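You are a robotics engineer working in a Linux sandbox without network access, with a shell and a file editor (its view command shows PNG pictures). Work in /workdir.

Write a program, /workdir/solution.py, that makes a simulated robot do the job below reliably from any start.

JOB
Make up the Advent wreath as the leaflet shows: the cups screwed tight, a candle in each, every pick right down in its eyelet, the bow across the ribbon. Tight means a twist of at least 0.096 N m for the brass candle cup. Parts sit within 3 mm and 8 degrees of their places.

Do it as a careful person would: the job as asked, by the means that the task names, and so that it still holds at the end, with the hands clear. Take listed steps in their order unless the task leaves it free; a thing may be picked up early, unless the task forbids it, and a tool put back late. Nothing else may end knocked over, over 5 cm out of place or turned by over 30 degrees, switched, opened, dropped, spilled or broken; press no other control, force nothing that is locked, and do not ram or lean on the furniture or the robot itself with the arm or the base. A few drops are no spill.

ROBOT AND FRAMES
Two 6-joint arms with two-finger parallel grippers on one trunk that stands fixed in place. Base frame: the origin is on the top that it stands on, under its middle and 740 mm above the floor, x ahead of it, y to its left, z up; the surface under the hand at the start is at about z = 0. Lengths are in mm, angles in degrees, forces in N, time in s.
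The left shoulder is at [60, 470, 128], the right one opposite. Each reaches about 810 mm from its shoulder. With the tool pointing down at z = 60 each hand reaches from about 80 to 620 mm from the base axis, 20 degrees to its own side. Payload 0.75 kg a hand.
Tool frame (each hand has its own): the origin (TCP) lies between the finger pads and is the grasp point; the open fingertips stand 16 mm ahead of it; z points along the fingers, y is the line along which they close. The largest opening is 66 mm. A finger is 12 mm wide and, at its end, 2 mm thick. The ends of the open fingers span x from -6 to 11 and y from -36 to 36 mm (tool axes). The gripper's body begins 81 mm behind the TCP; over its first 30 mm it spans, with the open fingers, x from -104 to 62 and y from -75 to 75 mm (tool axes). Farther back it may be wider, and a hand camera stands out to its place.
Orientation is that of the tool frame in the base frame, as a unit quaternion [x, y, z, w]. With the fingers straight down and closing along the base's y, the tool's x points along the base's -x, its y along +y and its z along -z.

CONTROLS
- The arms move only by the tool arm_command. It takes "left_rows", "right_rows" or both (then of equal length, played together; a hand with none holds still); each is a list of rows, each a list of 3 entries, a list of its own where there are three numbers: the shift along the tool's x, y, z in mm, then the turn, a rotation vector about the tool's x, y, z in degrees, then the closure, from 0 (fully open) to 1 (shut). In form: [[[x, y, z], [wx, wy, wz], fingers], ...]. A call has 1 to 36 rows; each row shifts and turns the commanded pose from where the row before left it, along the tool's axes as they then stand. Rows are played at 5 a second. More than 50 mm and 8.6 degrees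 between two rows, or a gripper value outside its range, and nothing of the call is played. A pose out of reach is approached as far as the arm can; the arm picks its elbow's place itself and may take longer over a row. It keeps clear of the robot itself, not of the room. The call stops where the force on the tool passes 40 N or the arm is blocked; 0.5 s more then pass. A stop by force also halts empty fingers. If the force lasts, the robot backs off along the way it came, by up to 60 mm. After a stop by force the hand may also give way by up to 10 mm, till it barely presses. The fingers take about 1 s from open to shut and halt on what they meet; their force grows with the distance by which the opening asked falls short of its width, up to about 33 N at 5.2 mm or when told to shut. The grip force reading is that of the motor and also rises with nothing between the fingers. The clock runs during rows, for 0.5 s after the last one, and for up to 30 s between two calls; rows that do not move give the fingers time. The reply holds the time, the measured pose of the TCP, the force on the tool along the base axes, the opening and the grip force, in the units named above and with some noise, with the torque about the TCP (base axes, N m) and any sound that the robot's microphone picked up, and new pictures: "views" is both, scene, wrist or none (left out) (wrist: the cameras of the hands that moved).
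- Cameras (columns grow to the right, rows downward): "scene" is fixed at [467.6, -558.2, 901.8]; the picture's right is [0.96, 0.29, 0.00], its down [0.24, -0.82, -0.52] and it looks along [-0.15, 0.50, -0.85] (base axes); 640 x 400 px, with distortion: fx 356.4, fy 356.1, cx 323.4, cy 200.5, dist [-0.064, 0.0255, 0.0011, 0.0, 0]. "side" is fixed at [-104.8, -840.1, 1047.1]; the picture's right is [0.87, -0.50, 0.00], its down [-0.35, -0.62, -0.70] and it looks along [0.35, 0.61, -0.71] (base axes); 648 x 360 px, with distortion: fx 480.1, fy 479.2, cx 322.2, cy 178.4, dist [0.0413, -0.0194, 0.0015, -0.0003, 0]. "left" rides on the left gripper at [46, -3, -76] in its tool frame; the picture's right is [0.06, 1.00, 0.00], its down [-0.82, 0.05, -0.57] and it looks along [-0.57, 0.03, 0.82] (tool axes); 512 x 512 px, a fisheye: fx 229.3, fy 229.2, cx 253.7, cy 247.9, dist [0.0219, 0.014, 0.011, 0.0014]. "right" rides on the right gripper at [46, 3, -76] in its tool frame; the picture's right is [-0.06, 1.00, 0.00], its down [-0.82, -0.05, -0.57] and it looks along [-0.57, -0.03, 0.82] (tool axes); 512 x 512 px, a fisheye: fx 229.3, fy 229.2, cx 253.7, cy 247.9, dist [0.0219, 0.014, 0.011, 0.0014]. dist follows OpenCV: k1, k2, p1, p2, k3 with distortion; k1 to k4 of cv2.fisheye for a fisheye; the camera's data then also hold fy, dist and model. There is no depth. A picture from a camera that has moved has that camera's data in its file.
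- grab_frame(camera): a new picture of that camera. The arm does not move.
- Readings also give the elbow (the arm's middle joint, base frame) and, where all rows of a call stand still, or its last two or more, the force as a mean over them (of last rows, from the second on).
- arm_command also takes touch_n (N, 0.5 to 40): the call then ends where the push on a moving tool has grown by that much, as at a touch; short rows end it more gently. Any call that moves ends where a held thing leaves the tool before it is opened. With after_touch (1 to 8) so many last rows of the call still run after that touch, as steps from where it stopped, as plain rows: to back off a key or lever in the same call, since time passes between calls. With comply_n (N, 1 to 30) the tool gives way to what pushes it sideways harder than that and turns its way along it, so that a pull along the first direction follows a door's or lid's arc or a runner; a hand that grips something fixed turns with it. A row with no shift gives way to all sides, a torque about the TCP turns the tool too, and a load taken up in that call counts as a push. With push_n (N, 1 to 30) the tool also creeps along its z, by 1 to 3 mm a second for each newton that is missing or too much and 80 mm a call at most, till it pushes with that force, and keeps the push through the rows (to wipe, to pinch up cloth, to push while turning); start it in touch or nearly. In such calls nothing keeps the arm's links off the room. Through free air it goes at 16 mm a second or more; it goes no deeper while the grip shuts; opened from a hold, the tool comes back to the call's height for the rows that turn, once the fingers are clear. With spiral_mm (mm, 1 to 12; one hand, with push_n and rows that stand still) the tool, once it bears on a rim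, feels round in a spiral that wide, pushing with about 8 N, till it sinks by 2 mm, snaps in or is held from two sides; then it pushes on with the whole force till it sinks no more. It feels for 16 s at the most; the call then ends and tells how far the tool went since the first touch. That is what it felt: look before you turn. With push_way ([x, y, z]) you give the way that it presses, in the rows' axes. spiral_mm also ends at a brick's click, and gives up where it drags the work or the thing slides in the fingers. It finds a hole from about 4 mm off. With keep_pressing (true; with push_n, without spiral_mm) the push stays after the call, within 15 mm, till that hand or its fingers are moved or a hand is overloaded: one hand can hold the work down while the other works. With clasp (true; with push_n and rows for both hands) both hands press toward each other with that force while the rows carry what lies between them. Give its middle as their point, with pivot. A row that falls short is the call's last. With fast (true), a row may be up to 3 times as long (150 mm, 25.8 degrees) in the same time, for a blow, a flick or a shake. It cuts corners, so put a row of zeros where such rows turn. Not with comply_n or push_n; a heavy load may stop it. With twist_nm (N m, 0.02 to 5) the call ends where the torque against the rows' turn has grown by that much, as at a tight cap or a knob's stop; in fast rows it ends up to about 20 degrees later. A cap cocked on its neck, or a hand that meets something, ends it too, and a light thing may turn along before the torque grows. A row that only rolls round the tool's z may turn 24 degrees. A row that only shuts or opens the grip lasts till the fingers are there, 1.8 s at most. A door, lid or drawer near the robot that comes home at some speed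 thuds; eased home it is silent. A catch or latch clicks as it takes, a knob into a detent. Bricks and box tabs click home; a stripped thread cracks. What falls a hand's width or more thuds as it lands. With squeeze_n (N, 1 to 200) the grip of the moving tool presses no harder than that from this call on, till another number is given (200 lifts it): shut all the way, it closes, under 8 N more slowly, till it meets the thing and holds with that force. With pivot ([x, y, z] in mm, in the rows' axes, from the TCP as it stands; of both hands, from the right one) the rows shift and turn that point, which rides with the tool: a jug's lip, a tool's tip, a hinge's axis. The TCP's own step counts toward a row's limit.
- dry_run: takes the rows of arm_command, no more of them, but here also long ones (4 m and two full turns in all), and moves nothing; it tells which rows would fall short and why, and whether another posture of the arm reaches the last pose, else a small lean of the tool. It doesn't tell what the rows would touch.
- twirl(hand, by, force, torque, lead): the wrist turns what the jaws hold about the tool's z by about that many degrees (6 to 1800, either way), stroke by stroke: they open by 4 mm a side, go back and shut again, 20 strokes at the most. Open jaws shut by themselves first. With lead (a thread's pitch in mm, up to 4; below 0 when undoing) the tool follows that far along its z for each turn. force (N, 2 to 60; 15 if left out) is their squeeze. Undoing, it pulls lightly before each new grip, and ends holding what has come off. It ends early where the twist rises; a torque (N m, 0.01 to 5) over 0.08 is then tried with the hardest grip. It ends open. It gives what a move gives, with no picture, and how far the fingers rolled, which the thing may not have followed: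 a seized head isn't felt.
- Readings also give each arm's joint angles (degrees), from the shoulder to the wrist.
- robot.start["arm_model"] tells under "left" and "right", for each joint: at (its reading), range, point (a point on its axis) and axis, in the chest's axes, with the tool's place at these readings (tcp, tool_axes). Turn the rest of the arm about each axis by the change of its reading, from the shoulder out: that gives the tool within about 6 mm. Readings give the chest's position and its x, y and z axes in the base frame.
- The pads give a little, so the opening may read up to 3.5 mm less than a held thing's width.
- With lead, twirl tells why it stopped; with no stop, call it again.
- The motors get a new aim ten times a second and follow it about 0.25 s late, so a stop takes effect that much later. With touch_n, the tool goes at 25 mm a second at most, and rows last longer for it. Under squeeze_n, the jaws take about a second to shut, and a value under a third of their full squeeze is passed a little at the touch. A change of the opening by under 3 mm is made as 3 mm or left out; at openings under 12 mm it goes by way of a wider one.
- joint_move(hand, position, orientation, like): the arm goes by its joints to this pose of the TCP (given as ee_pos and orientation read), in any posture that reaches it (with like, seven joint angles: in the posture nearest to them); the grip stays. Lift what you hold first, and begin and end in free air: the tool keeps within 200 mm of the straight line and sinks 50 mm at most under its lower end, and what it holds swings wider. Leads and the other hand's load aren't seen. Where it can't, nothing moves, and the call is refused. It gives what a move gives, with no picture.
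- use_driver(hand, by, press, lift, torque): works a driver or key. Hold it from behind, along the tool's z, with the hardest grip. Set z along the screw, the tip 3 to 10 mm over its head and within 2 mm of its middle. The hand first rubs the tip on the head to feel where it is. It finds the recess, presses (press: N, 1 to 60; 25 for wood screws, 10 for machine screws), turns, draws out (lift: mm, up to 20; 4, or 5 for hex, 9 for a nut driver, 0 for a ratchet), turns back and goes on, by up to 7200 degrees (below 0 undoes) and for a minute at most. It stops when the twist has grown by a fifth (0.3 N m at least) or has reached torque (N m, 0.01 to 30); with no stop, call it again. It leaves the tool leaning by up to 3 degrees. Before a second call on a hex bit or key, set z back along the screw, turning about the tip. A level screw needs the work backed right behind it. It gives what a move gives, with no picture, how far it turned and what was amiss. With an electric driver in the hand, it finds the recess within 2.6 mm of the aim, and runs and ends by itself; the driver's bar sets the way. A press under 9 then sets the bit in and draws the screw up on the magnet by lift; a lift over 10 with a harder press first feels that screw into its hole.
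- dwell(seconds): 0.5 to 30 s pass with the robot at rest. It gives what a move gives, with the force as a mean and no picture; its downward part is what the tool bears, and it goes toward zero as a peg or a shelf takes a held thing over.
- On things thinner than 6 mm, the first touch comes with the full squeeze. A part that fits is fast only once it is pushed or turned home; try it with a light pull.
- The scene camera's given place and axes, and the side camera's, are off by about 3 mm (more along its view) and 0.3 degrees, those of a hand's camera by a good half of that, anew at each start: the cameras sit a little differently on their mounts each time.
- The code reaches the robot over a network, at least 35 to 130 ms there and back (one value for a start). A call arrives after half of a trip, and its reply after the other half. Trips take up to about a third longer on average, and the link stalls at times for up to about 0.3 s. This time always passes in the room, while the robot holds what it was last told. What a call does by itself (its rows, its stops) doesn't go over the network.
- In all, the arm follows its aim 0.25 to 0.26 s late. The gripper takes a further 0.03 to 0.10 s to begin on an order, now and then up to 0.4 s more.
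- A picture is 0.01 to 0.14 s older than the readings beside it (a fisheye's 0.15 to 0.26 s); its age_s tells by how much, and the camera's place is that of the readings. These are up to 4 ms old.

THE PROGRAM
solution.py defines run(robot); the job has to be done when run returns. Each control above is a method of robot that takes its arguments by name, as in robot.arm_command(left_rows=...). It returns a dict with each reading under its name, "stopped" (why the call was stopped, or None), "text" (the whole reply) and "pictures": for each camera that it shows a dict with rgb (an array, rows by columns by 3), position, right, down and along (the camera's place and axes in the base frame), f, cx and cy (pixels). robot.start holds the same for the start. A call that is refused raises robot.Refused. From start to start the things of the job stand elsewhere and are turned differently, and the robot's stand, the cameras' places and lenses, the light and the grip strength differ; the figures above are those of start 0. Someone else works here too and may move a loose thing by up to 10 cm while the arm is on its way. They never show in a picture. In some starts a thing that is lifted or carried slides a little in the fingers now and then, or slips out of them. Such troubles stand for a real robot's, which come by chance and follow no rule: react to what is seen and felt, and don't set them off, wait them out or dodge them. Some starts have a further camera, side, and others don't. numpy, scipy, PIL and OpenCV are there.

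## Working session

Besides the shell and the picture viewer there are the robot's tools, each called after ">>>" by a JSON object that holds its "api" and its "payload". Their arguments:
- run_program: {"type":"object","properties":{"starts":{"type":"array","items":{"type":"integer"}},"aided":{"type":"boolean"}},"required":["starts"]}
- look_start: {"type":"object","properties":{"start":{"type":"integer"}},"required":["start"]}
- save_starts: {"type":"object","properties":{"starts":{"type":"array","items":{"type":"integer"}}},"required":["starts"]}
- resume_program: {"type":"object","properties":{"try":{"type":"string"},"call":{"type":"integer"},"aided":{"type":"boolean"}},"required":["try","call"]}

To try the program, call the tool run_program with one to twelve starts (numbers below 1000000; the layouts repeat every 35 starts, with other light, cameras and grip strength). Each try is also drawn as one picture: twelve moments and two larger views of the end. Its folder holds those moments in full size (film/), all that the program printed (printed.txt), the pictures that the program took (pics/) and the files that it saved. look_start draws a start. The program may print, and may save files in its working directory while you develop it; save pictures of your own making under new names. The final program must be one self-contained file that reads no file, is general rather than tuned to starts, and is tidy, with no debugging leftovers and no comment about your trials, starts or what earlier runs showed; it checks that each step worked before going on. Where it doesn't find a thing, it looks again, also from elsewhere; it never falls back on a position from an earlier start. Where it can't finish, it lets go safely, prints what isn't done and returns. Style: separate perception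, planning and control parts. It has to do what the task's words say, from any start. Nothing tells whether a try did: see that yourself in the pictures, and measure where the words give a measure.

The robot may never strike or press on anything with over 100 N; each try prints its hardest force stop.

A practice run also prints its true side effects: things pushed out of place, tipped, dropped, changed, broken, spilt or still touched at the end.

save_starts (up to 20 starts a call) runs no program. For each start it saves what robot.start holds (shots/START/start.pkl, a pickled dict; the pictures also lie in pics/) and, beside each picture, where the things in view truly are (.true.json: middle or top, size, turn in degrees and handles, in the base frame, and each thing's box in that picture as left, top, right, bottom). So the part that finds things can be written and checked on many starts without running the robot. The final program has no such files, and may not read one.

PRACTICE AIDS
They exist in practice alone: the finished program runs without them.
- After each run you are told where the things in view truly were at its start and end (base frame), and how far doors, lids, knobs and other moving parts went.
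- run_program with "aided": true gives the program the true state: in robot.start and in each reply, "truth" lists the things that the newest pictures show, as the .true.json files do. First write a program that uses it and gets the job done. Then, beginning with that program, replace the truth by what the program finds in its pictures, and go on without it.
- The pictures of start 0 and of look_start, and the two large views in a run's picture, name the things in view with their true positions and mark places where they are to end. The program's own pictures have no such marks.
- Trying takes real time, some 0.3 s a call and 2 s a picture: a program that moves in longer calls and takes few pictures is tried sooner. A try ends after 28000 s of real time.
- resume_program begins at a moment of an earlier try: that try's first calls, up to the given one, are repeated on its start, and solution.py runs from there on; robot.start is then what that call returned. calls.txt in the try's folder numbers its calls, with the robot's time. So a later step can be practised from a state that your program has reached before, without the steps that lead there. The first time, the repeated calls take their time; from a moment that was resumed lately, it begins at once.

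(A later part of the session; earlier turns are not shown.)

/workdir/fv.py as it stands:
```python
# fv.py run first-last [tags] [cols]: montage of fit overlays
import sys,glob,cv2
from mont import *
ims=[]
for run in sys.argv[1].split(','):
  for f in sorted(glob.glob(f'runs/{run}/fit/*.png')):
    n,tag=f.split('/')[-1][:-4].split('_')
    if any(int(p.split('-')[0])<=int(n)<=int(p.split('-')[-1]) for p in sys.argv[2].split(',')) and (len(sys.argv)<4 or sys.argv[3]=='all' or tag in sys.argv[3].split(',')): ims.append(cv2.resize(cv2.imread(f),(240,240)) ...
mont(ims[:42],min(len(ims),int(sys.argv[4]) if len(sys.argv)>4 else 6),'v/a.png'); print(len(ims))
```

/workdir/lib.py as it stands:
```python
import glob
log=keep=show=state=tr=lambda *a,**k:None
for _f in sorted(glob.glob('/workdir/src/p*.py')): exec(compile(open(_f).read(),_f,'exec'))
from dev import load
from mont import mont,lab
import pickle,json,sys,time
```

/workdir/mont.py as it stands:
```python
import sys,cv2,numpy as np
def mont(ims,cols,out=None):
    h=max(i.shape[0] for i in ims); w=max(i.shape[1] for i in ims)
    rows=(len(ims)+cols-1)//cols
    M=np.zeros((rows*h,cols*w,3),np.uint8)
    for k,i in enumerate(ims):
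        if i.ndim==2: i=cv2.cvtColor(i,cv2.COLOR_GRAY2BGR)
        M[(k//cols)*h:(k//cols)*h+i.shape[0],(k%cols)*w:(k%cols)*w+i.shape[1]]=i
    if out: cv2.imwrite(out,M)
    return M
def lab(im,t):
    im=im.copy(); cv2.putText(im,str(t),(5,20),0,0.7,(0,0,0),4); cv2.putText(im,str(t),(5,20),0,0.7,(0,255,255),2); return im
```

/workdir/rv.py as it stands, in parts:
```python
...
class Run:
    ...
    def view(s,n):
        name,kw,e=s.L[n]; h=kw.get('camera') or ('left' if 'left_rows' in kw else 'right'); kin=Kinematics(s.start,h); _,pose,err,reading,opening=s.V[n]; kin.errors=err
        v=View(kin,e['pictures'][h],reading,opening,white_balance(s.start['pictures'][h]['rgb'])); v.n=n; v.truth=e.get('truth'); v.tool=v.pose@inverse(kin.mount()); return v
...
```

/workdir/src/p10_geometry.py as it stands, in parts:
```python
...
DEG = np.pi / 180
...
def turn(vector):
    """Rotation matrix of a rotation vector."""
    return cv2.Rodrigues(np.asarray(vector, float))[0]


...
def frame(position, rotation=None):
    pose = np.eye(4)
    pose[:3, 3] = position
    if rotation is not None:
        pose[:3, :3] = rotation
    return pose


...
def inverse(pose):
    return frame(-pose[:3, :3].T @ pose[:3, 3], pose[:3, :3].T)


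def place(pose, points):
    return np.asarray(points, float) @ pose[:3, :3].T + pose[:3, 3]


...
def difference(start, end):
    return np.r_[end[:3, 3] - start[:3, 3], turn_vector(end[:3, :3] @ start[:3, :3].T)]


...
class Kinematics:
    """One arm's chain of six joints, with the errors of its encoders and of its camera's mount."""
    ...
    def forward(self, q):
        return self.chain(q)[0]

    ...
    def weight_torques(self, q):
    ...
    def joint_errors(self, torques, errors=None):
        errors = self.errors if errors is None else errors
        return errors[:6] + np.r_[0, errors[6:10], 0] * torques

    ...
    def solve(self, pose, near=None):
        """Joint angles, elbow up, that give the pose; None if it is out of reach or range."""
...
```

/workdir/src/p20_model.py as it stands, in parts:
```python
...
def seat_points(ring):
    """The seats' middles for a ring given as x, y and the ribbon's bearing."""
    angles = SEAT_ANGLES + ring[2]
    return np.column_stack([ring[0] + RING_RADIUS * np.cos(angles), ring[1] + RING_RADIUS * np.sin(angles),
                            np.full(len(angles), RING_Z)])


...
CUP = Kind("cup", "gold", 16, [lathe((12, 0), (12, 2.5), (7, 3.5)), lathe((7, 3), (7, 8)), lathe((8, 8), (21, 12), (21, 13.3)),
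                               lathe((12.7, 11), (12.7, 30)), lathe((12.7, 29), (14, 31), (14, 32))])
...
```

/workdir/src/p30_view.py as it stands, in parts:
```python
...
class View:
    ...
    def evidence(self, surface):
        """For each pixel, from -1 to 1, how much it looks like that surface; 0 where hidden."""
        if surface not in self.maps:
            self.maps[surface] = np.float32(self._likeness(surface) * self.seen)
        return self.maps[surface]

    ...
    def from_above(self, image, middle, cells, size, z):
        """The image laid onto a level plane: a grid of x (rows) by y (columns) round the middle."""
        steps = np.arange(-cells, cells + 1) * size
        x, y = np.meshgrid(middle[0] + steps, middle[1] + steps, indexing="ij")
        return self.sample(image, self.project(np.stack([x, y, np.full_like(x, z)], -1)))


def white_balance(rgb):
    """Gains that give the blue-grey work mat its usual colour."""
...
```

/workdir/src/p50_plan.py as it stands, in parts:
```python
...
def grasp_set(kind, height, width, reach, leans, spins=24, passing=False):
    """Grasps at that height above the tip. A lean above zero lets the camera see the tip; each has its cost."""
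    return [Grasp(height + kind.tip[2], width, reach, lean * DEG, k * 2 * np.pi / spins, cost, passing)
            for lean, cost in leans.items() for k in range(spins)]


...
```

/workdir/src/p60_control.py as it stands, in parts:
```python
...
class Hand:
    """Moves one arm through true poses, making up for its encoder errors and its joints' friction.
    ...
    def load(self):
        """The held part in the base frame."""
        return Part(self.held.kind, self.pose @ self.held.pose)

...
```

View /workdir/v/a.png

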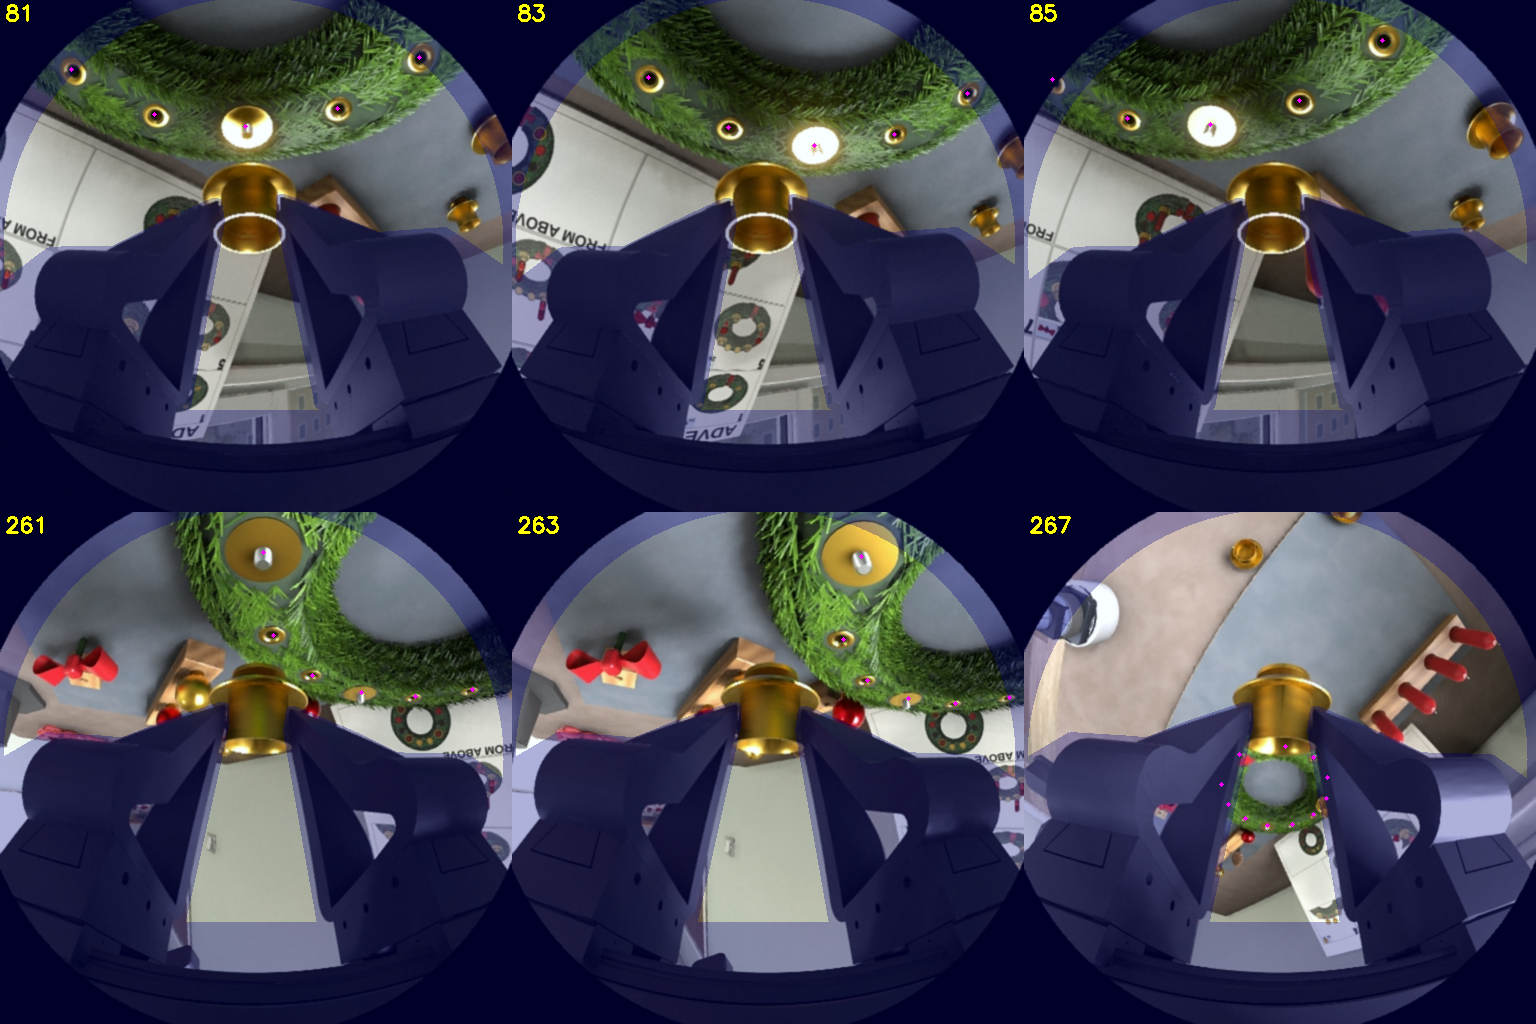

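```bash
cd /workdir && cat > t36.py <<'E'
from rv import *
def trace(run,h,a,b,lean):
    R=Run(run); kin=Kinematics(R.start,h); kin.errors=[v[2] for n,v in R.V.items() if n<=a and h+'_rows' in R.L[n][1]][-1]
    g=grasp_set(CUP,27,28,7,{lean:0},spins=1)[0]
    for n in range(a,b+1):
        name,kw,e=R.L[n]; q=np.radians(e[h+'_joint angles'])[Kinematics.JOINTS]; T=kin.forward(q+kin.joint_errors(kin.weight_torques(q)))
        c=T@inverse(g.tool); print(n,len(kw[h+'_rows']),place(c,[0,0,11]),'tilt',c[:2,2]/DEG,'q',q/DEG,'F',e[h+'_force'],e[h+'_opening'])
trace('020_start12','right',107,131,18)
trace('020_start1','left',124,131,18)
trace('020_start1','left',174,181,18)
E
python t36.py; python fv.py 020_start12 484-535 all 6
```

```text
107 1 [449.8  -6.8 102. ] tilt [ 0.7 -1.2] q [ 43.4  53.7  28.7  18.9  89.3 -59.9] F [-4.5, -3.2, -1.4] 46.0
108 7 [456.7  -4.1  72.7] tilt [-0. -0.] q [ 43.6  56.5  28.6  17.5  86.9 -60.1] F [0.0, -1.0, 0.3] 46.0
109 2 [451.7  -4.   74.4] tilt [0.4 0.2] q [ 43.9  55.5  30.2  17.6  86.7 -59.9] F [3.1, 2.8, -0.7] 46.0
110 3 [451.4  -4.4  74.3] tilt [0.3 0.1] q [ 43.9  54.8  31.6  17.6  85.8 -59.8] F [3.9, 4.2, -0.9] 27.3
111 2 [451.4  -3.8  75.2] tilt [0.  0.1] q [ 44.   54.7  31.6  17.4  85.7 -59.8] F [2.5, 1.6, 0.0] 27.3
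112 4 [451.5  -4.2  74.4] tilt [-0.1  0.5] q [ 45.4  47.7  45.   13.5  74.4 -40.5] F [5.0, 5.1, 0.7] 27.3
113 4 [451.5  -4.7  74.2] tilt [-0.3  0.5] q [ 47.4  43.9  52.1   7.5  67.3 -18. ] F [3.2, 3.9, 1.6] 27.3
114 4 [450.8  -4.1  74.1] tilt [-0.5  0.5] q [49.8 42.8 54.2  0.1 65.   6. ] F [2.5, 4.0, 2.2] 27.3
115 4 [452.4  -4.2  74.4] tilt [-0.7  0.6] q [52.  44.3 51.5 -7.3 67.7 30. ] F [-4.1, -3.6, -0.3] 27.3
116 4 [452.9  -3.8  74.8] tilt [-1.1  0.7] q [ 54.   48.3  44.1 -13.2  75.   52.2] F [-4.1, -5.0, -0.2] 27.3
117 4 [453.2  -4.8  73.7] tilt [-1.  1.] q [ 55.2  56.8  28.1 -16.6  88.1  71. ] F [-1.0, 1.2, 6.7] 27.3
118 2 [458.   -8.6  77.7] tilt [-2.7  2.2] q [ 55.3  56.7  28.  -18.7  88.3  71.2] F [-3.2, -4.4, -3.9] 27.3
119 2 [460.9  -7.9  86.6] tilt [-3.7  1.7] q [ 55.3  56.8  26.3 -19.3  89.   71.1] F [-1.0, -1.2, -0.7] 46.3
120 26 [452.3  -0.9  78.1] tilt [-0.7 -0.2] q [ 44.2  55.3  29.9  17.2  86.2 -60.2] F [-5.4, -4.1, 0.1] 46.3
121 1 [452.   -0.7  78.7] tilt [-0.6 -0.3] q [ 44.2  55.3  29.8  17.3  86.3 -60.2] F [-4.4, -4.2, 0.4] 46.3
122 4 [460.8  -8.9  75.5] tilt [ 0.1 -0.1] q [ 42.9  56.7  27.7  17.8  87.9 -61. ] F [-4.7, -4.2, -0.2] 46.3
123 3 [461.2  -8.6  75.1] tilt [ 0.  -0.2] q [ 42.9  56.8  27.6  17.8  87.8 -61. ] F [-1.1, -1.2, 1.8] 27.3
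124 2 [462.2 -10.9  77.2] tilt [-0.6  0.6] q [ 43.   56.7  27.2  16.8  88.4 -60.8] F [-3.8, -3.4, -5.2] 27.3
125 4 [463.5 -10.4  75.5] tilt [-0.5  0.5] q [ 44.2  48.7  42.9  13.4  75.4 -41.5] F [4.0, 4.7, 2.4] 27.3
126 4 [462.8 -10.7  74.6] tilt [-0.6  0.3] q [ 46.1  44.5  51.    7.9  67.6 -19.6] F [3.8, 4.3, 2.2] 27.3
127 4 [463.2 -11.5  74.8] tilt [-0.8  0.3] q [48.3 43.1 53.6  0.6 64.9  4.1] F [4.2, 5.6, 1.3] 27.3
128 4 [463.2 -11.7  74.7] tilt [-1.   0.5] q [50.7 44.3 51.5 -7.1 67.3 28.5] F [-3.9, -5.4, 2.3] 27.3
129 4 [462.9 -11.2  75.3] tilt [-1.   0.8] q [ 52.7  48.3  44.  -12.8  74.8  50.3] F [-4.2, -4.8, 0.6] 27.3
130 4 [463.4 -11.7  74.2] tilt [-1.2  1. ] q [ 54.   56.1  29.4 -16.5  86.8  69.3] F [-3.4, -3.0, -1.5] 27.3
131 2 [469.1 -16.5  75. ] tilt [-3.1  2.5] q [ 54.1  56.1  29.8 -19.   86.6  69.6] F [2.5, 4.5, 0.9] 27.3
124 4 [432.6  21.7  71.8] tilt [2.  1.3] q [ 44.3  53.8  35.1  16.4  93.3 -87.9] F [-4.2, 5.0, -1.9] 27.1
125 2 [427.3  15.2  75.8] tilt [3.9 3.3] q [ 44.2  54.5  33.7  19.2  94.2 -88.3] F [-4.0, 3.7, -4.1] 27.1
126 2 [425.2  13.1  77.1] tilt [4.6 4. ] q [ 44.2  54.5  33.7  20.1  94.2 -88.3] F [-2.8, 1.6, -0.4] 45.9
127 34 [434.9  20.8  76.8] tilt [0.1 0.3] q [ 57.4  54.1  33.  -21.6  94.2  84.2] F [-3.2, 5.0, -0.3] 45.9
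128 1 [434.9  20.8  76.8] tilt [0.1 0.3] q [ 57.4  54.1  33.  -21.6  94.2  84.2] F [-3.5, 6.6, -0.7] 45.9
129 3 [427.8  15.4  73.8] tilt [ 0.4 -0.3] q [ 58.3  55.9  30.1 -21.7  96.3  85.1] F [-3.5, 6.1, -2.6] 45.9
130 2 [428.1  14.9  75.3] tilt [ 0.3 -0.1] q [ 58.3  55.9  29.8 -21.7  96.4  85.1] F [-1.7, 3.4, -1.0] 45.9
131 3 [428.8  15.1  80.2] tilt [-0.  0.] q [ 58.3  55.7  29.3 -21.9  96.8  84.9] F [-1.8, 2.3, -0.8] 27.7
174 4 [419.7   5.9  81.2] tilt [1.3 2.2] q [ 46.3  51.9  37.   16.4  90.9 -84.5] F [-1.8, 5.1, 3.1] 27.4
175 2 [419.3   5.5  81.5] tilt [3.2 3.9] q [ 45.5  52.   37.4  19.   90.8 -84.9] F [2.8, 1.3, 0.3] 27.4
176 2 [412.1  -0.6  81.4] tilt [4.  4.5] q [ 46.1  52.   37.7  20.   90.5 -84.9] F [-0.3, 0.1, -0.3] 46.5
177 34 [411.6   4.3  65.9] tilt [ 0.6 -0.4] q [ 60.2  56.2  31.  -21.6  95.8  86.7] F [-0.7, 2.1, 0.7] 46.9
178 1 [411.6   4.3  65.9] tilt [ 0.6 -0.4] q [ 60.2  56.2  31.  -21.6  95.8  86.7] F [-1.3, 3.4, -0.3] 46.9
179 3 [419.    7.7  71.3] tilt [ 0.4 -0.1] q [ 59.4  56.8  28.8 -21.6  97.   86.4] F [-2.7, 5.0, -0.5] 46.5
180 2 [417.8   4.2  70.4] tilt [ 0.1 -0.2] q [ 59.8  57.9  26.9 -22.   97.7  86.2] F [2.6, -2.8, 0.2] 46.5
181 3 [417.2   5.8  69.5] tilt [ 0.2 -0.7] q [ 59.8  57.9  27.1 -22.1  98.   86.2] F [1.5, 0.1, 0.3] 39.9
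10
```

View /workdir/v/a.png

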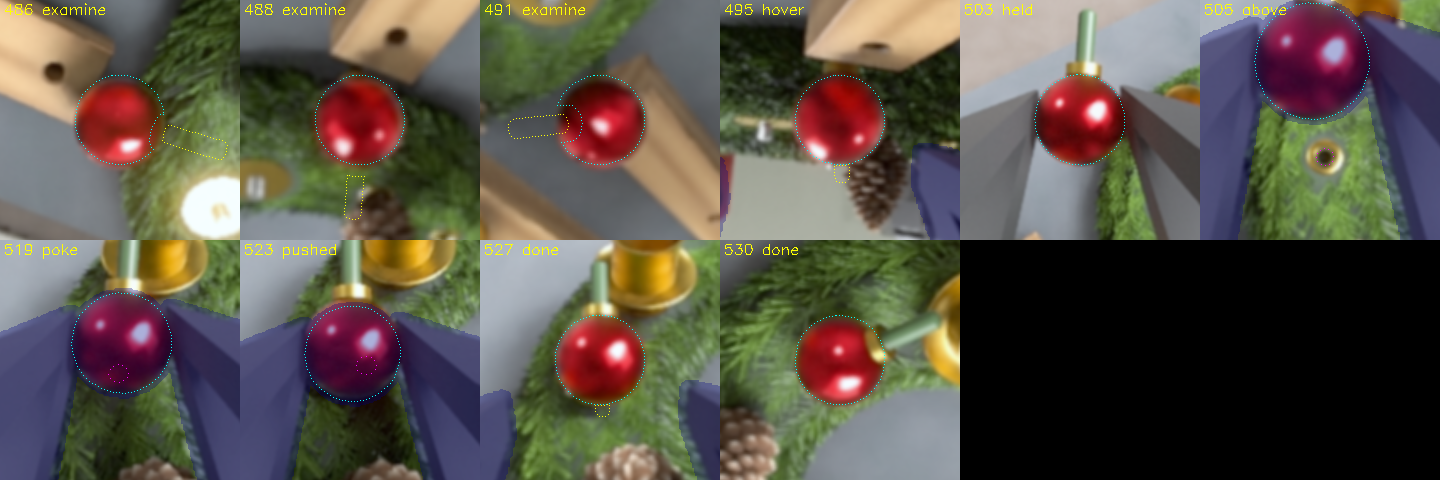

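```bash
cd /workdir && cat > t36.py <<'E'
from rv import *
np.set_printoptions(precision=2)
def cmd(run,h,a,b):
    R=Run(run); kin=Kinematics(R.start,h); T=None
    for n in range(1,b+1):
        name,kw,e=R.L[n]
        if name=='joint_move' and kw['hand']==h: T=frame(kw['position'],Rotation.from_quat(kw['orientation']).as_matrix())
        if h+'_rows' in kw:
            for s,w,g in kw[h+'_rows']: T=T@frame(s,turn(np.array(w)*DEG))
            q=np.radians(e[h+'_joint angles'])[Kinematics.JOINTS]
            if n>=a:
                aim=kin.solve(T,q); print(n,len(kw[h+'_rows']),'aim',aim/DEG,'aim-read',(aim-q+kin.weight_torques(q)/Hand.STIFFNESS)/DEG,'d',difference(kin.forward(q),T)/np.r_[1,1,1,DEG,DEG,DEG], e['text'][:0])
    return R
R=cmd('020_start12','right',107,131)
print(R.L[117][2]['text'][:1500])
cmd('020_start1','left',172,181)
E
python t36.py
```

```text
107 1 aim [ 43.41  54.02  26.17  19.35  90.01 -60.  ] aim-read [ 0.01  1.98 -1.89 -1.28  0.94 -0.08] d [ 1.48  3.6  11.17  1.37 -0.87  0.4 ] 
108 7 aim [ 43.92  55.6   28.56  17.67  86.85 -60.31] aim-read [ 0.32  0.78  0.6  -1.48  0.17 -0.19] d [-2.37  3.25 10.04  0.83 -0.67  0.52] 
109 2 aim [ 44.23  52.85  30.2   17.71  86.3  -59.91] aim-read [ 0.33 -0.98  0.65 -1.55 -0.19  0.01] d [-0.94  4.41 28.4   2.2  -2.1   0.23] 
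110 3 aim [ 44.23  52.85  30.2   17.71  86.3  -59.91] aim-read [ 0.33 -0.28 -0.75 -1.54  0.71 -0.09] d [-0.67  4.76 28.54  2.08 -2.04  0.6 ] 
111 2 aim [ 44.06  52.53  30.47  16.86  85.58 -59.62] aim-read [ 0.06 -0.5  -0.49 -2.18  0.1   0.2 ] d [ 4.16  2.36 29.12  1.97 -2.77 -0.2 ] 
112 4 aim [ 45.57  45.4   45.41  13.04  73.96 -39.92] aim-read [ 0.17 -0.67  1.08 -1.67 -0.1   0.6 ] d [ 0.76  1.03 21.83  1.34 -1.76 -0.46] 
113 4 aim [ 47.51  41.87  52.02   7.08  67.19 -17.63] aim-read [ 0.11 -0.44  0.59 -1.04  0.34  0.39] d [ 1.34  1.2  21.95  1.39 -1.7  -0.21] 
114 4 aim [49.8  40.88 53.92 -0.48 65.15  6.46] aim-read [-0.   -0.34  0.39 -0.52  0.63  0.49] d [ 2.56  0.15 22.03  1.3  -1.65 -0.38] 
115 4 aim [52.06 43.92 50.2  -7.91 67.98 30.43] aim-read [ 0.06  1.21 -0.63  0.12  0.71  0.45] d [ 3.72  2.5  12.15  0.85 -1.28 -0.33] 
116 4 aim [ 53.94  47.84  42.88 -13.6   75.34  52.4 ] aim-read [-0.06  1.16 -0.57  0.9   0.66  0.22] d [ 3.66  1.48 12.36  0.92 -1.11 -0.32] 
117 4 aim [ 55.17  55.87  27.48 -17.06  87.94  71.26] aim-read [-0.03  0.74  0.01  1.19  0.02  0.28] d [ 3.2   1.28 13.96  1.22 -1.37 -0.28] 
118 2 aim [ 55.36  55.01  27.57 -19.69  87.81  71.19] aim-read [ 0.06 -0.02  0.21  0.78 -0.32 -0.  ] d [ 4.31  1.64 21.77  1.55 -2.29  0.13] 
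119 2 aim [ 55.36  55.01  27.57 -19.69  87.81  71.19] aim-read [ 0.06 -0.12  1.91  1.41 -1.    0.1 ] d [ 1.51  1.1  12.88  1.13 -1.3   0.33] 
120 26 aim [ 43.89  54.52  29.13  17.72  86.08 -60.4 ] aim-read [-0.31  0.89 -0.13 -1.11  0.11 -0.19] d [ 3.4   1.14 13.36  1.56 -0.9  -0.1 ] 
121 1 aim [ 43.89  54.52  29.13  17.72  86.08 -60.4 ] aim-read [-0.31  0.89 -0.03 -1.21  0.01 -0.19] d [ 3.69  0.95 12.74  1.48 -0.97 -0.14] 
122 4 aim [ 42.66  55.93  26.98  17.98  87.79 -60.88] aim-read [-0.24  0.91 -0.08 -1.49  0.1   0.14] d [ 3.56  0.58 12.53  1.21 -1.01 -0.37] 
123 3 aim [ 42.66  55.93  26.98  17.98  87.79 -60.88] aim-read [-0.24  0.81  0.02 -1.49  0.21  0.14] d [ 3.16  0.21 12.97  1.14 -0.94 -0.34] 
124 2 aim [ 42.87  54.56  26.96  16.9   87.66 -60.54] aim-read [-0.13 -0.46  0.4  -1.51 -0.53  0.27] d [ 3.93  2.2  24.68  2.18 -2.09 -0.57] 
125 4 aim [ 44.35  46.44  43.86  13.24  74.97 -41.32] aim-read [ 0.15 -0.62  1.62 -1.39 -0.08  0.2 ] d [-1.09  0.29 18.4   1.09 -1.28 -0.12] 
126 4 aim [ 46.24  42.58  51.13   7.45  67.72 -19.28] aim-read [ 0.14 -0.32  0.8  -1.1   0.57  0.34] d [ 0.06  0.24 19.28  0.93 -1.38 -0.11] 
127 4 aim [48.51 41.33 53.44 -0.04 65.18  4.72] aim-read [ 0.21 -0.18  0.52 -0.63  0.77  0.64] d [ 0.37  0.69 19.45  0.94 -1.41 -0.31] 
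128 4 aim [50.78 44.25 50.13 -7.57 67.73 28.76] aim-read [ 0.08  1.54 -0.7   0.23  0.87  0.27] d [ 2.99  2.47  8.87  0.54 -0.96 -0.17] 
129 4 aim [ 52.69  48.02  43.05 -13.44  74.82  50.9 ] aim-read [-0.01  1.35 -0.29  0.62  0.35  0.61] d [ 3.83  1.38  9.15  0.76 -1.21 -0.56] 
130 4 aim [ 53.98  55.97  27.78 -17.08  87.29  69.92] aim-read [-0.02  1.54 -0.98  1.05  0.69  0.63] d [ 3.46  1.04 10.92  0.89 -1.24 -0.8 ] 
131 2 aim [ 53.94  54.35  29.27 -19.73  86.57  69.76] aim-read [-0.16 -0.07  0.11  1.05  0.15  0.16] d [ 4.83 -0.47 22.47  1.5  -1.96 -0.36] 
time_s: 214.3
left_ee_pos: [296.8, 382.9, 230.5]
left_orientation: [0.175, 0.984, 0.023, 0.009]
left_force: [2.1, -0.8, 1.1]
left_ft_torque: [0.01, -0.02, -0.04]
left_opening: 43.3
left_grasp_force: 0.1
left_joint angles: [22.4, -20.5, 0.0, 110.5, -2.9, 89.6, 2.3]
left_elbow: [13.9, 489.1, 430.0]
right_ee_pos: [452.5, -4.9, 79.7]
right_orientation: [0.141, 0.978, -0.011, 0.156]
right_force: [-1.0, 1.2, 6.7]
right_ft_torque: [0.01, 0.12, -0.03]
right_opening: 27.3
right_grasp_force: 22.7
right_joint angles: [55.2, 56.8, 0.0, 28.1, -16.6, 88.1, 71.0]
right_elbow: [222.1, -236.9, 243.1]
right joints allow a turn about the tool's z of: [100.0, -240.0]
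chest position: [-0.0, -0.0, 127.9]
chest axes: [[1.0, 0.0, 0.0001], [0.0, 1.0, 0.0], [-0.0001, 0.0, 1.0]]
172 4 aim [ 49.47  40.    58.59  11.31  69.63 -46.2 ] aim-read [ 0.77  2.02 -0.56 -0.45  0.23 -0.5 ] d [-4.43 -9.79  2.57 -0.99 -0.2  -1.15] 
173 4 aim [ 48.    44.66  50.    15.21  78.81 -66.85] aim-read [ 0.8   1.93 -0.46 -0.86  0.27 -0.44] d [-5.58 -9.02  3.06 -0.93 -0.09 -1.2 ] 
174 4 aim [ 47.31  52.13  35.86  16.85  91.28 -84.77] aim-read [ 1.01  1.85 -0.52 -1.22  0.4  -0.26] d [-7.85 -8.88  4.17 -0.76 -0.1  -1.39] 
175 2 aim [ 46.36  51.16  36.63  20.08  90.79 -84.75] aim-read [ 0.86  0.78 -0.15 -0.75 -0.    0.17] d [ -7.44 -10.07  13.8   -1.89  -0.32  -0.74] 
176 2 aim [ 46.36  51.16  36.63  20.08  90.79 -84.75] aim-read [ 0.26  0.78 -0.45 -1.81  0.3   0.17] d [-0.35 -4.06 14.21 -1.21 -1.05 -0.22] 
177 34 aim [ 60.3   56.24  29.04 -22.02  96.59  86.75] aim-read [ 0.1   1.68 -1.35  1.55  0.75  0.01] d [ 1.66 -2.44 10.23 -0.85 -0.95  0.26] 
178 1 aim [ 60.3   56.24  29.04 -22.02  96.59  86.75] aim-read [ 0.1   1.68 -1.35  1.55  0.75  0.01] d [ 1.66 -2.44 10.23 -0.85 -0.95  0.26] 
179 3 aim [ 59.3   57.47  25.38 -22.21  98.37  85.65] aim-read [-0.1   2.32 -2.81  1.35  1.34 -0.78] d [ 4.23 -1.85 11.52 -0.76 -1.07 -0.03] 
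180 2 aim [ 60.16  58.02  24.06 -22.39  98.91  85.98] aim-read [ 0.36  1.77 -2.23  1.6   1.19 -0.25] d [-0.51 -4.38 13.83 -1.15 -1.04 -0.06] 
181 3 aim [ 60.16  58.02  24.06 -22.39  98.91  85.98] aim-read [ 0.36  1.77 -2.44  1.7   0.88 -0.26] d [ 0.07 -5.9  14.66 -1.61 -1.21 -0.19] 
```

```bash
cd /workdir && cat plot.py | head -30; cat > t37.py <<'E'
from rv import *
np.set_printoptions(precision=2)
def series(run,h):
    R=Run(run); kin=Kinematics(R.start,h); T=None; out=[]; head=np.zeros(6); last=None; qprev=None
    for n in sorted(R.L)[1:]:
        name,kw,e=R.L[n]
        if h+'_joint angles' not in e: continue
        q=np.radians(e[h+'_joint angles'])[Kinematics.JOINTS]
        if name=='joint_move' and kw['hand']==h: T=frame(kw['position'],Rotation.from_quat(kw['orientation']).as_matrix()); last=None; jm=1
        elif h+'_rows' in kw and T is not None:
            ok=True; jm=0; ext=None
            for s,w,g in kw[h+'_rows']:
                T=T@frame(s,turn(np.array(w)*DEG)); a=kin.solve(T,q if last is None else last)
                if a is None: ok=False; continue
                if last is not None: head=np.clip(head+(a-last)/(0.6*DEG),-1,1)
                last=a
            if ok: out.append((n,last-q,head.copy(),kin.weight_torques(q),q,kin.forward(q)[2,3],e[h+'_opening'],np.abs(q-qprev).max(),difference(kin.forward(q),T)))
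        qprev=q
    return out
if __name__=='__main__':
    S={(r,h):series(r,h) for r in ('020_start12','020_start1','020_start7') for h in ('left','right')}
    pickle.dump(S,open('v/S.pkl','wb'))
E
python t37.py; cat > t38.py <<'E'
import pickle,numpy as np
DEG=np.pi/180; np.set_printoptions(precision=2,suppress=True,linewidth=200)
S=pickle.load(open('v/S.pkl','rb'))
for j in range(6):
  print('joint',j)
  for k,s in S.items():
    s=[x for x in s if x[5]>105 and x[7]>2*DEG and abs(x[2][j])>.99]
    y=np.array([x[1][j] for x in s])/DEG; hd=np.array([x[2][j] for x in s]); tq=np.array([x[3][j] for x in s])
    A=np.column_stack([np.ones(len(y)),hd,tq,hd*np.abs(tq)]); c=np.linalg.solve(A.T@A+np.eye(4)*1e-3,A.T@y); r=y-A@c
    print('  ',k[0][4:],k[1][0],len(y),c,'K %.0f'%(-1/c[2]/DEG if c[2] else 0),'rms %.2f'%r.std(),'step %.2f'%(np.diff(r).std()/1.41),'tq',tq.min().round(2),tq.max().round(2))
E
python t38.py
```

```text
import numpy as np,cv2
def plot(series,w=380,h=260,title='',xl=None,yl=None):
    im=np.full((h,w,3),255,np.uint8); P=np.vstack([np.column_stack(s[:2]) for s in series])
    lo,hi=P.min(0).astype(float),P.max(0).astype(float)
    if xl: lo[0],hi[0]=xl
    if yl: lo[1],hi[1]=yl
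    hi=np.maximum(hi,lo+1e-6)
    f=lambda x,y:(int(40+(x-lo[0])/(hi[0]-lo[0])*(w-50)),int(h-20-(y-lo[1])/(hi[1]-lo[1])*(h-40)))
    cols=[(200,0,0),(0,0,200),(0,150,0),(150,0,150),(0,140,200),(90,90,90),(160,160,0)]
    for t in np.linspace(0,1,5):
        x,y=lo+(hi-lo)*t; cv2.line(im,f(lo[0],y),f(hi[0],y),(225,)*3); cv2.line(im,f(x,lo[1]),f(x,hi[1]),(225,)*3)
        cv2.putText(im,'%.3g'%y,(0,f(x,y)[1]+4),0,.38,(0,0,0)); cv2.putText(im,'%.3g'%x,(f(x,y)[0]-12,h-5),0,.38,(0,0,0))
    for k,s in enumerate(series):
        pts=[f(x,y) for x,y in zip(*s[:2])]
        for i,p in enumerate(pts):
            cv2.circle(im,p,2,cols[k%7],-1)
            if i and len(s)==2: cv2.line(im,pts[i-1],p,cols[k%7],1)
    cv2.putText(im,title,(45,14),0,.5,(0,0,0)); return im
joint 0
   start12 l 17 [-0.15  0.27  0.    0.  ] K 0 rms 0.25 step 0.21 tq 0.0 0.0
   start12 r 33 [0.13 0.23 0.   0.  ] K 0 rms 0.15 step 0.15 tq 0.0 0.0
   start1 l 14 [-0.01  0.25  0.    0.  ] K 0 rms 0.15 step 0.16 tq 0.0 0.0
   start1 r 10 [-0.2  0.4  0.   0. ] K 0 rms 0.14 step 0.16 tq 0.0 0.0
   start7 l 13 [-0.09  0.27  0.    0.  ] K 0 rms 0.17 step 0.15 tq 0.0 0.0
   start7 r 15 [-0.12  0.16  0.    0.  ] K 0 rms 0.24 step 0.25 tq 0.0 0.0
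joint 1
   start12 l 24 [-0.01 -0.09 -0.14  0.12] K 404 rms 0.30 step 0.28 tq 2.37 8.63
   start12 r 38 [-0.18  0.11 -0.14  0.09] K 423 rms 0.24 step 0.19 tq 2.39 8.38
   start1 l 18 [-0.13  0.03 -0.12  0.12] K 488 rms 0.33 step 0.28 tq 2.33 8.26
   start1 r 14 [-0.04  0.13 -0.18  0.08] K 317 rms 0.19 step 0.21 tq 2.44 7.23
   start7 l 18 [-0.49 -0.27 -0.1   0.13] K 579 rms 0.18 step 0.19 tq 2.33 7.98
   start7 r 22 [ 0.23  0.05 -0.22  0.11] K 259 rms 0.23 step 0.20 tq 2.36 7.98
joint 2
   start12 l 25 [ 1.91 -3.39 -0.86  1.16] K 66 rms 0.44 step 0.45 tq 3.24 3.77
   start12 r 39 [ 2.12  1.73 -0.83 -0.41] K 69 rms 0.39 step 0.36 tq 2.62 3.45
   start1 l 18 [-8.85  8.91  2.41 -2.5 ] K -24 rms 0.65 step 0.53 tq 3.18 3.5
   start1 r 15 [ 3.99 -1.58 -1.33  0.63] K 43 rms 0.28 step 0.29 tq 3.2 3.4
   start7 l 18 [-1.05  2.21  0.18 -0.55] K -327 rms 0.37 step 0.41 tq 2.92 3.65
   start7 r 22 [-7.2  -1.17  1.99  0.48] K -29 rms 0.36 step 0.38 tq 3.19 3.59
joint 3
   start12 l 15 [0.13 0.02 1.78 2.93] K -32 rms 0.22 step 0.23 tq -0.29 0.33
   start12 r 28 [-0.02  0.09 -0.77  0.1 ] K 74 rms 0.19 step 0.17 tq -0.56 0.32
   start1 l 6 [ 0.06  0.28 -1.69 -1.46] K 34 rms 0.05 step 0.06 tq -0.3 0.35
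   start1 r 6 [ 0.23  0.16 -1.64 -0.83] K 35 rms 0.04 step 0.03 tq -0.27 0.35
   start7 l 6 [ 0.18  0.3  -0.17  0.17] K 346 rms 0.04 step 0.03 tq -0.31 0.32
   start7 r 11 [ 0.02  0.02 -1.28 -0.19] K 45 rms 0.19 step 0.21 tq -0.31 0.31
joint 4
   start12 l 22 [0.15 0.12 0.19 0.79] K -295 rms 0.21 step 0.23 tq 0.04 0.56
   start12 r 35 [-0.1   0.12 -0.17  0.06] K 330 rms 0.25 step 0.25 tq -0.34 0.47
   start1 l 15 [ 0.26  0.22 -1.01  0.21] K 57 rms 0.47 step 0.45 tq -0.0 0.45
   start1 r 13 [-0.12  0.03  0.14  0.79] K -409 rms 0.18 step 0.20 tq 0.01 0.46
   start7 l 15 [ 0.01  0.13 -0.09  0.15] K 642 rms 0.28 step 0.27 tq -0.25 0.47
   start7 r 18 [ 0.21 -0.   -2.21 -0.29] K 26 rms 0.28 step 0.30 tq 0.03 0.46
joint 5
   start12 l 20 [-0.17  0.19 -1.65 -0.33] K 35 rms 0.29 step 0.34 tq -0.05 0.05
   start12 r 33 [0.13 0.29 0.68 4.85] K -84 rms 0.22 step 0.21 tq -0.05 0.06
   start1 l 8 [-0.13  0.27  4.07 -0.02] K -14 rms 0.23 step 0.18 tq -0.06 0.05
   start1 r 9 [-0.05  0.3  -2.49 -2.13] K 23 rms 0.24 step 0.32 tq -0.06 0.04
   start7 l 12 [-0.04  0.29 -0.8   1.14] K 72 rms 0.21 step 0.23 tq -0.05 0.05
   start7 r 14 [-0.06  0.28 -2.07  1.78] K 28 rms 0.20 step 0.16 tq -0.05 0.05
```

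```bash
cd /workdir && cat > t39.py <<'E'
from rv import *
np.set_printoptions(precision=1)
for run in ('020_start12','020_start1'):
    R=Run(run); g={'left':0,'right':0}; still=[]
    for n in sorted(R.L)[2:]:
        name,kw,e=R.L[n]; p=R.L[n-1][2]
        for h in g:
            if h+'_rows' in kw:
                rows=kw[h+'_rows']; mv=max(np.abs(r[0]).max()+np.abs(r[1]).max() for r in rows)
                if mv<1e-6:
                    d=np.array(e[h+'_ee_pos'])-p[h+'_ee_pos']; dq=(np.array(e[h+'_joint angles'])-p[h+'_joint angles'])[Kinematics.JOINTS]
                    if rows[-1][2]!=g[h]: print(n,h[0],p[h+'_opening'],e[h+'_opening'],'dt %.1f'%(e['time_s']-p['time_s']),d,dq,'elbow',e[h+'_joint angles'][3])
                    else: still.append(d)
                g[h]=rows[-1][2]
    print('still',np.std(still,0),np.abs(still).max(0))
E
python t39.py
```

```text
68 l 66.0 46.0 dt 1.9 [ 1.  -1.2 -0.6] [ 0.   0.   0.   0.  -0.4  0.3] elbow 43.7
74 l 46.0 27.1 dt 1.6 [ 1.2 -1.3  0.5] [ 0.1  0.   0.  -0.2 -0.6  0. ] elbow 115.1
101 l 27.3 43.2 dt 1.2 [4.2 1.9 1.1] [-0.3 -0.1  0.  -0.5 -0.3  0.1] elbow 65.8
105 r 66.0 46.0 dt 1.4 [ 0.8 -0.6  0. ] [-0.1  0.   0.   0.  -0.2 -0.2] elbow 110.5
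110 r 46.0 27.3 dt 1.5 [-0.5 -0.4  0. ] [ 0.  -0.7  1.4  0.  -0.9  0.1] elbow 31.6
119 r 27.3 46.3 dt 1.4 [2.8 0.8 8.7] [ 0.   0.1 -1.7 -0.6  0.7 -0.1] elbow 26.3
123 r 46.3 27.3 dt 1.6 [0.2 0.3 0.1] [ 0.   0.1 -0.1  0.  -0.1  0. ] elbow 27.6
132 r 27.3 46.3 dt 1.2 [ 1.1 -0.9  0.8] [ 0.   0.   0.  -0.6  0.   0. ] elbow 29.8
137 r 46.3 27.1 dt 1.7 [-0.2  0.   0.2] [ 0.  -0.1  0.2  0.1 -0.1  0. ] elbow 27.0
146 r 27.2 46.2 dt 1.2 [ 3.5 -4.   0.5] [-0.2  0.   0.1 -0.6  0.1  0. ] elbow 32.4
151 r 46.2 27.3 dt 1.6 [-0.1  0.1  0. ] [0. 0. 0. 0. 0. 0.] elbow 31.2
160 r 27.4 46.4 dt 1.2 [ 1.  -1.   0.2] [ 0.   0.   0.1 -0.5  0.   0. ] elbow 32.2
164 r 46.4 27.3 dt 1.6 [0.  0.1 0.1] [0.  0.  0.  0.1 0.  0. ] elbow 27.3
173 r 27.3 46.3 dt 1.2 [ 3.  -4.2  2.1] [-0.3 -0.1 -0.2 -0.5  0.6 -0.1] elbow 30.1
178 r 46.3 27.4 dt 1.6 [-0.5  0.2  0. ] [0. 0. 0. 0. 0. 0.] elbow 26.1
187 r 27.4 46.4 dt 1.2 [ 2.8 -0.7 -2.6] [-0.2  0.1  0.5 -0.3 -0.9 -0.1] elbow 29.1
192 r 46.4 27.3 dt 1.5 [-0.4  0.7 -3. ] [ 0.  -0.7  1.9  0.1 -1.3  0. ] elbow 23.0
201 r 27.2 46.2 dt 1.2 [ 4.2 -4.9 -1.8] [-0.5  0.   0.4 -0.4 -0.2  0. ] elbow 31.1
205 r 46.2 27.3 dt 1.6 [-0.4 -0.1 -0.6] [ 0.   0.2 -0.4  0.   0.4  0.1] elbow 23.2
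215 r 27.4 46.3 dt 1.4 [ 1.9 -3.   6.8] [-0.2 -0.1 -1.1 -0.6  1.2  0.1] elbow 29.5
219 r 46.3 27.3 dt 1.5 [0. 0. 0.] [ 0.  -0.3  0.7  0.  -0.4 -0.1] elbow 27.2
228 r 27.4 46.4 dt 1.2 [ 2.3 -2.2  0.4] [-0.2 -0.1  0.  -0.3 -0.1  0. ] elbow 30.5
233 r 46.4 27.5 dt 1.6 [-0.6 -1.9  7.8] [ 0.  -0.7 -0.2 -0.3  0.8 -0.3] elbow 27.6
237 r 27.6 45.6 dt 1.1 [1.4 0.  2. ] [ 0.   0.  -0.3 -0.2  0.   0. ] elbow 41.1
241 l 43.3 66.0 dt 1.2 [-0.1  0.   0. ] [0.  0.  0.  0.  0.  0.1] elbow 110.6
249 l 66.0 46.0 dt 1.8 [0. 0. 0.] [0.  0.  0.  0.  0.  0.2] elbow 77.2
255 l 46.0 27.4 dt 1.6 [ 0.1  0.3 -0.3] [0. 0. 0. 0. 0. 0.] elbow 101.1
292 l 27.3 43.3 dt 1.2 [ 0.8  1.  -0.4] [-0.1  0.   0.   0.   0.3 -0.1] elbow 68.6
301 r 45.6 27.0 dt 1.5 [-0.3 -0.8  0.2] [ 0.  -0.1  0.2  0.1  0.1  0. ] elbow 93.0
320 r 27.0 46.0 dt 1.2 [ 1.  -0.9  0. ] [ 0.   0.   0.  -0.5  0.   0. ] elbow 92.6
325 r 46.0 27.1 dt 1.5 [ 0.  -0.1  0. ] [ 0.   0.   0.  -0.1  0.   0.1] elbow 92.7
343 r 27.1 46.1 dt 1.2 [ 1.4 -2.2  0.2] [ 0.   0.   0.  -0.8  0.2  0. ] elbow 92.4
348 r 46.1 27.2 dt 1.6 [-0.5  0.2 -0.3] [ 0.1  0.1  0.  -0.2  0.1  0. ] elbow 92.7
368 r 27.2 46.2 dt 1.2 [ 0.5 -1.   0.1] [ 0.   0.   0.  -0.4  0.1 -0.2] elbow 92.1
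373 r 46.2 27.2 dt 1.6 [ 0.5  0.5 -0.5] [ 0.   0.2 -0.2  0.   0.1  0.5] elbow 92.8
386 r 27.3 46.3 dt 1.3 [ 1.  -0.6  0. ] [ 0.   0.   0.  -0.3 -0.1  0. ] elbow 92.1
389 r 46.3 66.0 dt 1.2 [0.  0.  0.4] [ 0.  -0.1  0.   0.   0.   0. ] elbow 89.5
397 r 66.0 48.0 dt 1.5 [ 0.7  0.  -1.7] [ 0.   0.   0.2  0.  -0.4  0. ] elbow 48.3
403 r 48.0 28.0 dt 1.6 [ 0.3 -0.1  0.3] [ 0.   0.1 -0.2  0.   0.3 -0.1] elbow 113.9
481 r 27.2 43.2 dt 1.2 [0.1 0.2 0.1] [0. 0. 0. 0. 0. 0.] elbow 115.4
484 r 43.2 66.0 dt 1.3 [-1.2 -0.9 -0.9] [ 0.   0.   0.   0.4  0.5 -0.6] elbow 117.1
492 r 66.0 48.0 dt 2.3 [ 0.4 -0.4  0. ] [ 0.   0.1 -0.2 -0.1  0.1  0.1] elbow 56.6
499 r 48.0 28.4 dt 1.4 [ 0.4  0.2 -0.2] [ 0.   0.   0.1  0.2 -0.2  0. ] elbow 99.0
525 r 28.4 44.4 dt 1.1 [-0.1 -0.4 -0.1] [ 0.   0.   0.  -0.1  0.1  0. ] elbow 78.0
528 r 44.4 66.0 dt 1.2 [-0.1  0.  -0.1] [ 0.   0.  -0.1  0.   0.   0.3] elbow 68.5
still [0.  0.  0.2] [0.2 0.2 1.4]
68 l 66.0 45.9 dt 1.8 [-0.9  0.6  0.7] [0.  0.  0.  0.  0.4 0. ] elbow 87.6
74 l 45.9 27.1 dt 1.9 [ 1.1 -0.9  0.5] [-0.2  0.  -0.1  0.2 -0.4 -0.6] elbow 124.7
107 l 27.1 43.2 dt 1.2 [-0.3  0.4 -0.3] [0.  0.  0.  0.  0.2 0. ] elbow 80.5
110 l 43.2 46.2 dt 1.5 [-0.8  0.5 -0.7] [ 0.   0.   0.   0.2  0.3 -0.2] elbow 84.2
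115 l 46.2 27.1 dt 2.1 [-0.7  0.7  2.2] [ 0.  -0.2  0.   0.   0.3 -0.3] elbow 35.2
126 l 27.1 45.9 dt 1.3 [-2.1 -1.7  1.1] [0.  0.  0.  0.9 0.  0. ] elbow 33.7
131 l 45.9 27.7 dt 2.0 [0.7 0.5 4.8] [ 0.  -0.2 -0.5 -0.2  0.4 -0.2] elbow 29.3
143 l 27.7 45.5 dt 1.3 [-1.  -2.7 -1.9] [ 0.   0.   0.5  0.8 -0.8 -0.1] elbow 35.0
148 l 45.5 27.1 dt 2.0 [-0.8  1.6 -0.2] [ 0.  -0.6  1.3  0.1 -0.4  0.2] elbow 29.4
160 l 27.1 45.9 dt 1.2 [-2.3 -1.5  0.9] [ 0.   0.   0.   0.8  0.2 -0.1] elbow 35.7
165 l 45.9 27.4 dt 1.8 [-0.2  1.1 -2.3] [ 0.  -0.2  0.9 -0.1 -0.3  0. ] elbow 28.2
176 l 27.4 46.5 dt 1.2 [-6.7 -6.3 -0.1] [ 0.6  0.   0.3  1.  -0.3  0. ] elbow 37.7
181 l 46.5 39.9 dt 1.4 [-1.1  0.9 -0.9] [ 0.   0.   0.2 -0.1  0.3  0. ] elbow 27.1
still [0.1 0.1 0. ] [0.8 0.9 0.1]
```

```bash
cd /workdir && cat > pk.py <<'E'
import re,sys,glob,numpy as np
np.set_printoptions(precision=1,suppress=True,linewidth=200)
for f in sorted(glob.glob(f'runs/{sys.argv[1]}*/dev.txt')):
    for l in open(f):
        if ' down [' in l:
            G=np.array([[float(x) for x in m.split()] for m in re.findall(r'\[([^\]]*)\]',l)]); z=G[:,2]; drop=np.where(abs(z)<7,2.5,4); lag=np.r_[0,np.cumsum(np.diff(z)+drop[:-1])]
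            print(f[9:-8],l.split()[0],' '.join('%.1f(%.1f)'%p for p in zip(z,lag)))
E
python pk.py 020
```

```text
start1 88 7.9(0.0) 4.7(0.8) 2.1(0.7) 1.6(2.7) 1.6(5.2)
start1 94 8.6(0.0)
start1 103 7.6(0.0) 3.2(-0.4) 2.0(0.9) 1.5(2.9)
start12 86 10.4(0.0) 7.7(1.3) 6.3(3.9)
start12 97 8.1(0.0) 2.9(-1.2) 1.0(-0.6) -0.9(0.0) -1.4(2.0) -1.6(4.3)
start12 277 9.0(0.0) 5.2(0.2) 2.9(0.4) 1.4(1.4) 1.4(3.9)
start12 288 4.7(0.0) 2.7(0.5) 0.5(0.8) -3.1(-0.3) -3.1(2.2) -3.1(4.7)
start12 419 8.4(0.0) 4.0(-0.4) 2.2(0.3) -0.4(0.2) -2.3(0.8) -3.4(2.2) -3.8(4.3)
start12 431 8.5(0.0) 4.8(0.3) 1.6(-0.4) -0.5(0.0) -2.5(0.5) -4.2(1.3) -4.3(3.7)
start12 443 8.8(0.0) 5.6(0.8) 2.6(0.3) 0.5(0.7) -2.5(0.2) -2.8(2.4) -3.0(4.7)
start12 458 7.8(0.0) 3.6(-0.2) 1.6(0.3) -1.1(0.1) -1.5(2.2) -2.9(3.3)
start12 474 7.6(0.0) 3.6(0.0) 1.1(0.0) -1.6(-0.2) -3.8(0.1) -5.6(0.8) -7.6(1.3) -11.2(1.7) -15.7(1.2) -18.7(2.2) -19.8(5.1)
start12 518 10.2(0.0) 6.6(0.4) 3.7(0.0) 0.5(-0.7) -1.4(-0.1) -4.2(-0.4) -6.3(0.0) -8.9(-0.1) -11.2(1.6) -13.0(3.8)
```

```bash
cd /workdir && cat > t35.py <<'E'
from rv import *
ims=[]
R=Run('020_start7'); print(white_balance(R.start['pictures']['right']['rgb']).round(3).tolist())
ring=np.array([381.8,-82.8,179*DEG])
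for n in (81,83,85):
    v=R.view(n); p=seat_points(ring)[2]
    ims.append(np.uint8(np.clip(v.from_above(np.ascontiguousarray(v.rgb[...,::-1]),p,100,.3,45),0,255)))
    ims.append(cv2.cvtColor(np.uint8(127+127*v.from_above(v.evidence('fitting'),p,100,.3,45)),cv2.COLOR_GRAY2BGR))
    for im in ims[-2:]: cv2.circle(im,(100,100),48,(255,0,255),1)
mont(ims,6,'v/a.png')
E
python t35.py
```

```text
[0.9800000190734863, 1.0, 1.0110000371932983]
```

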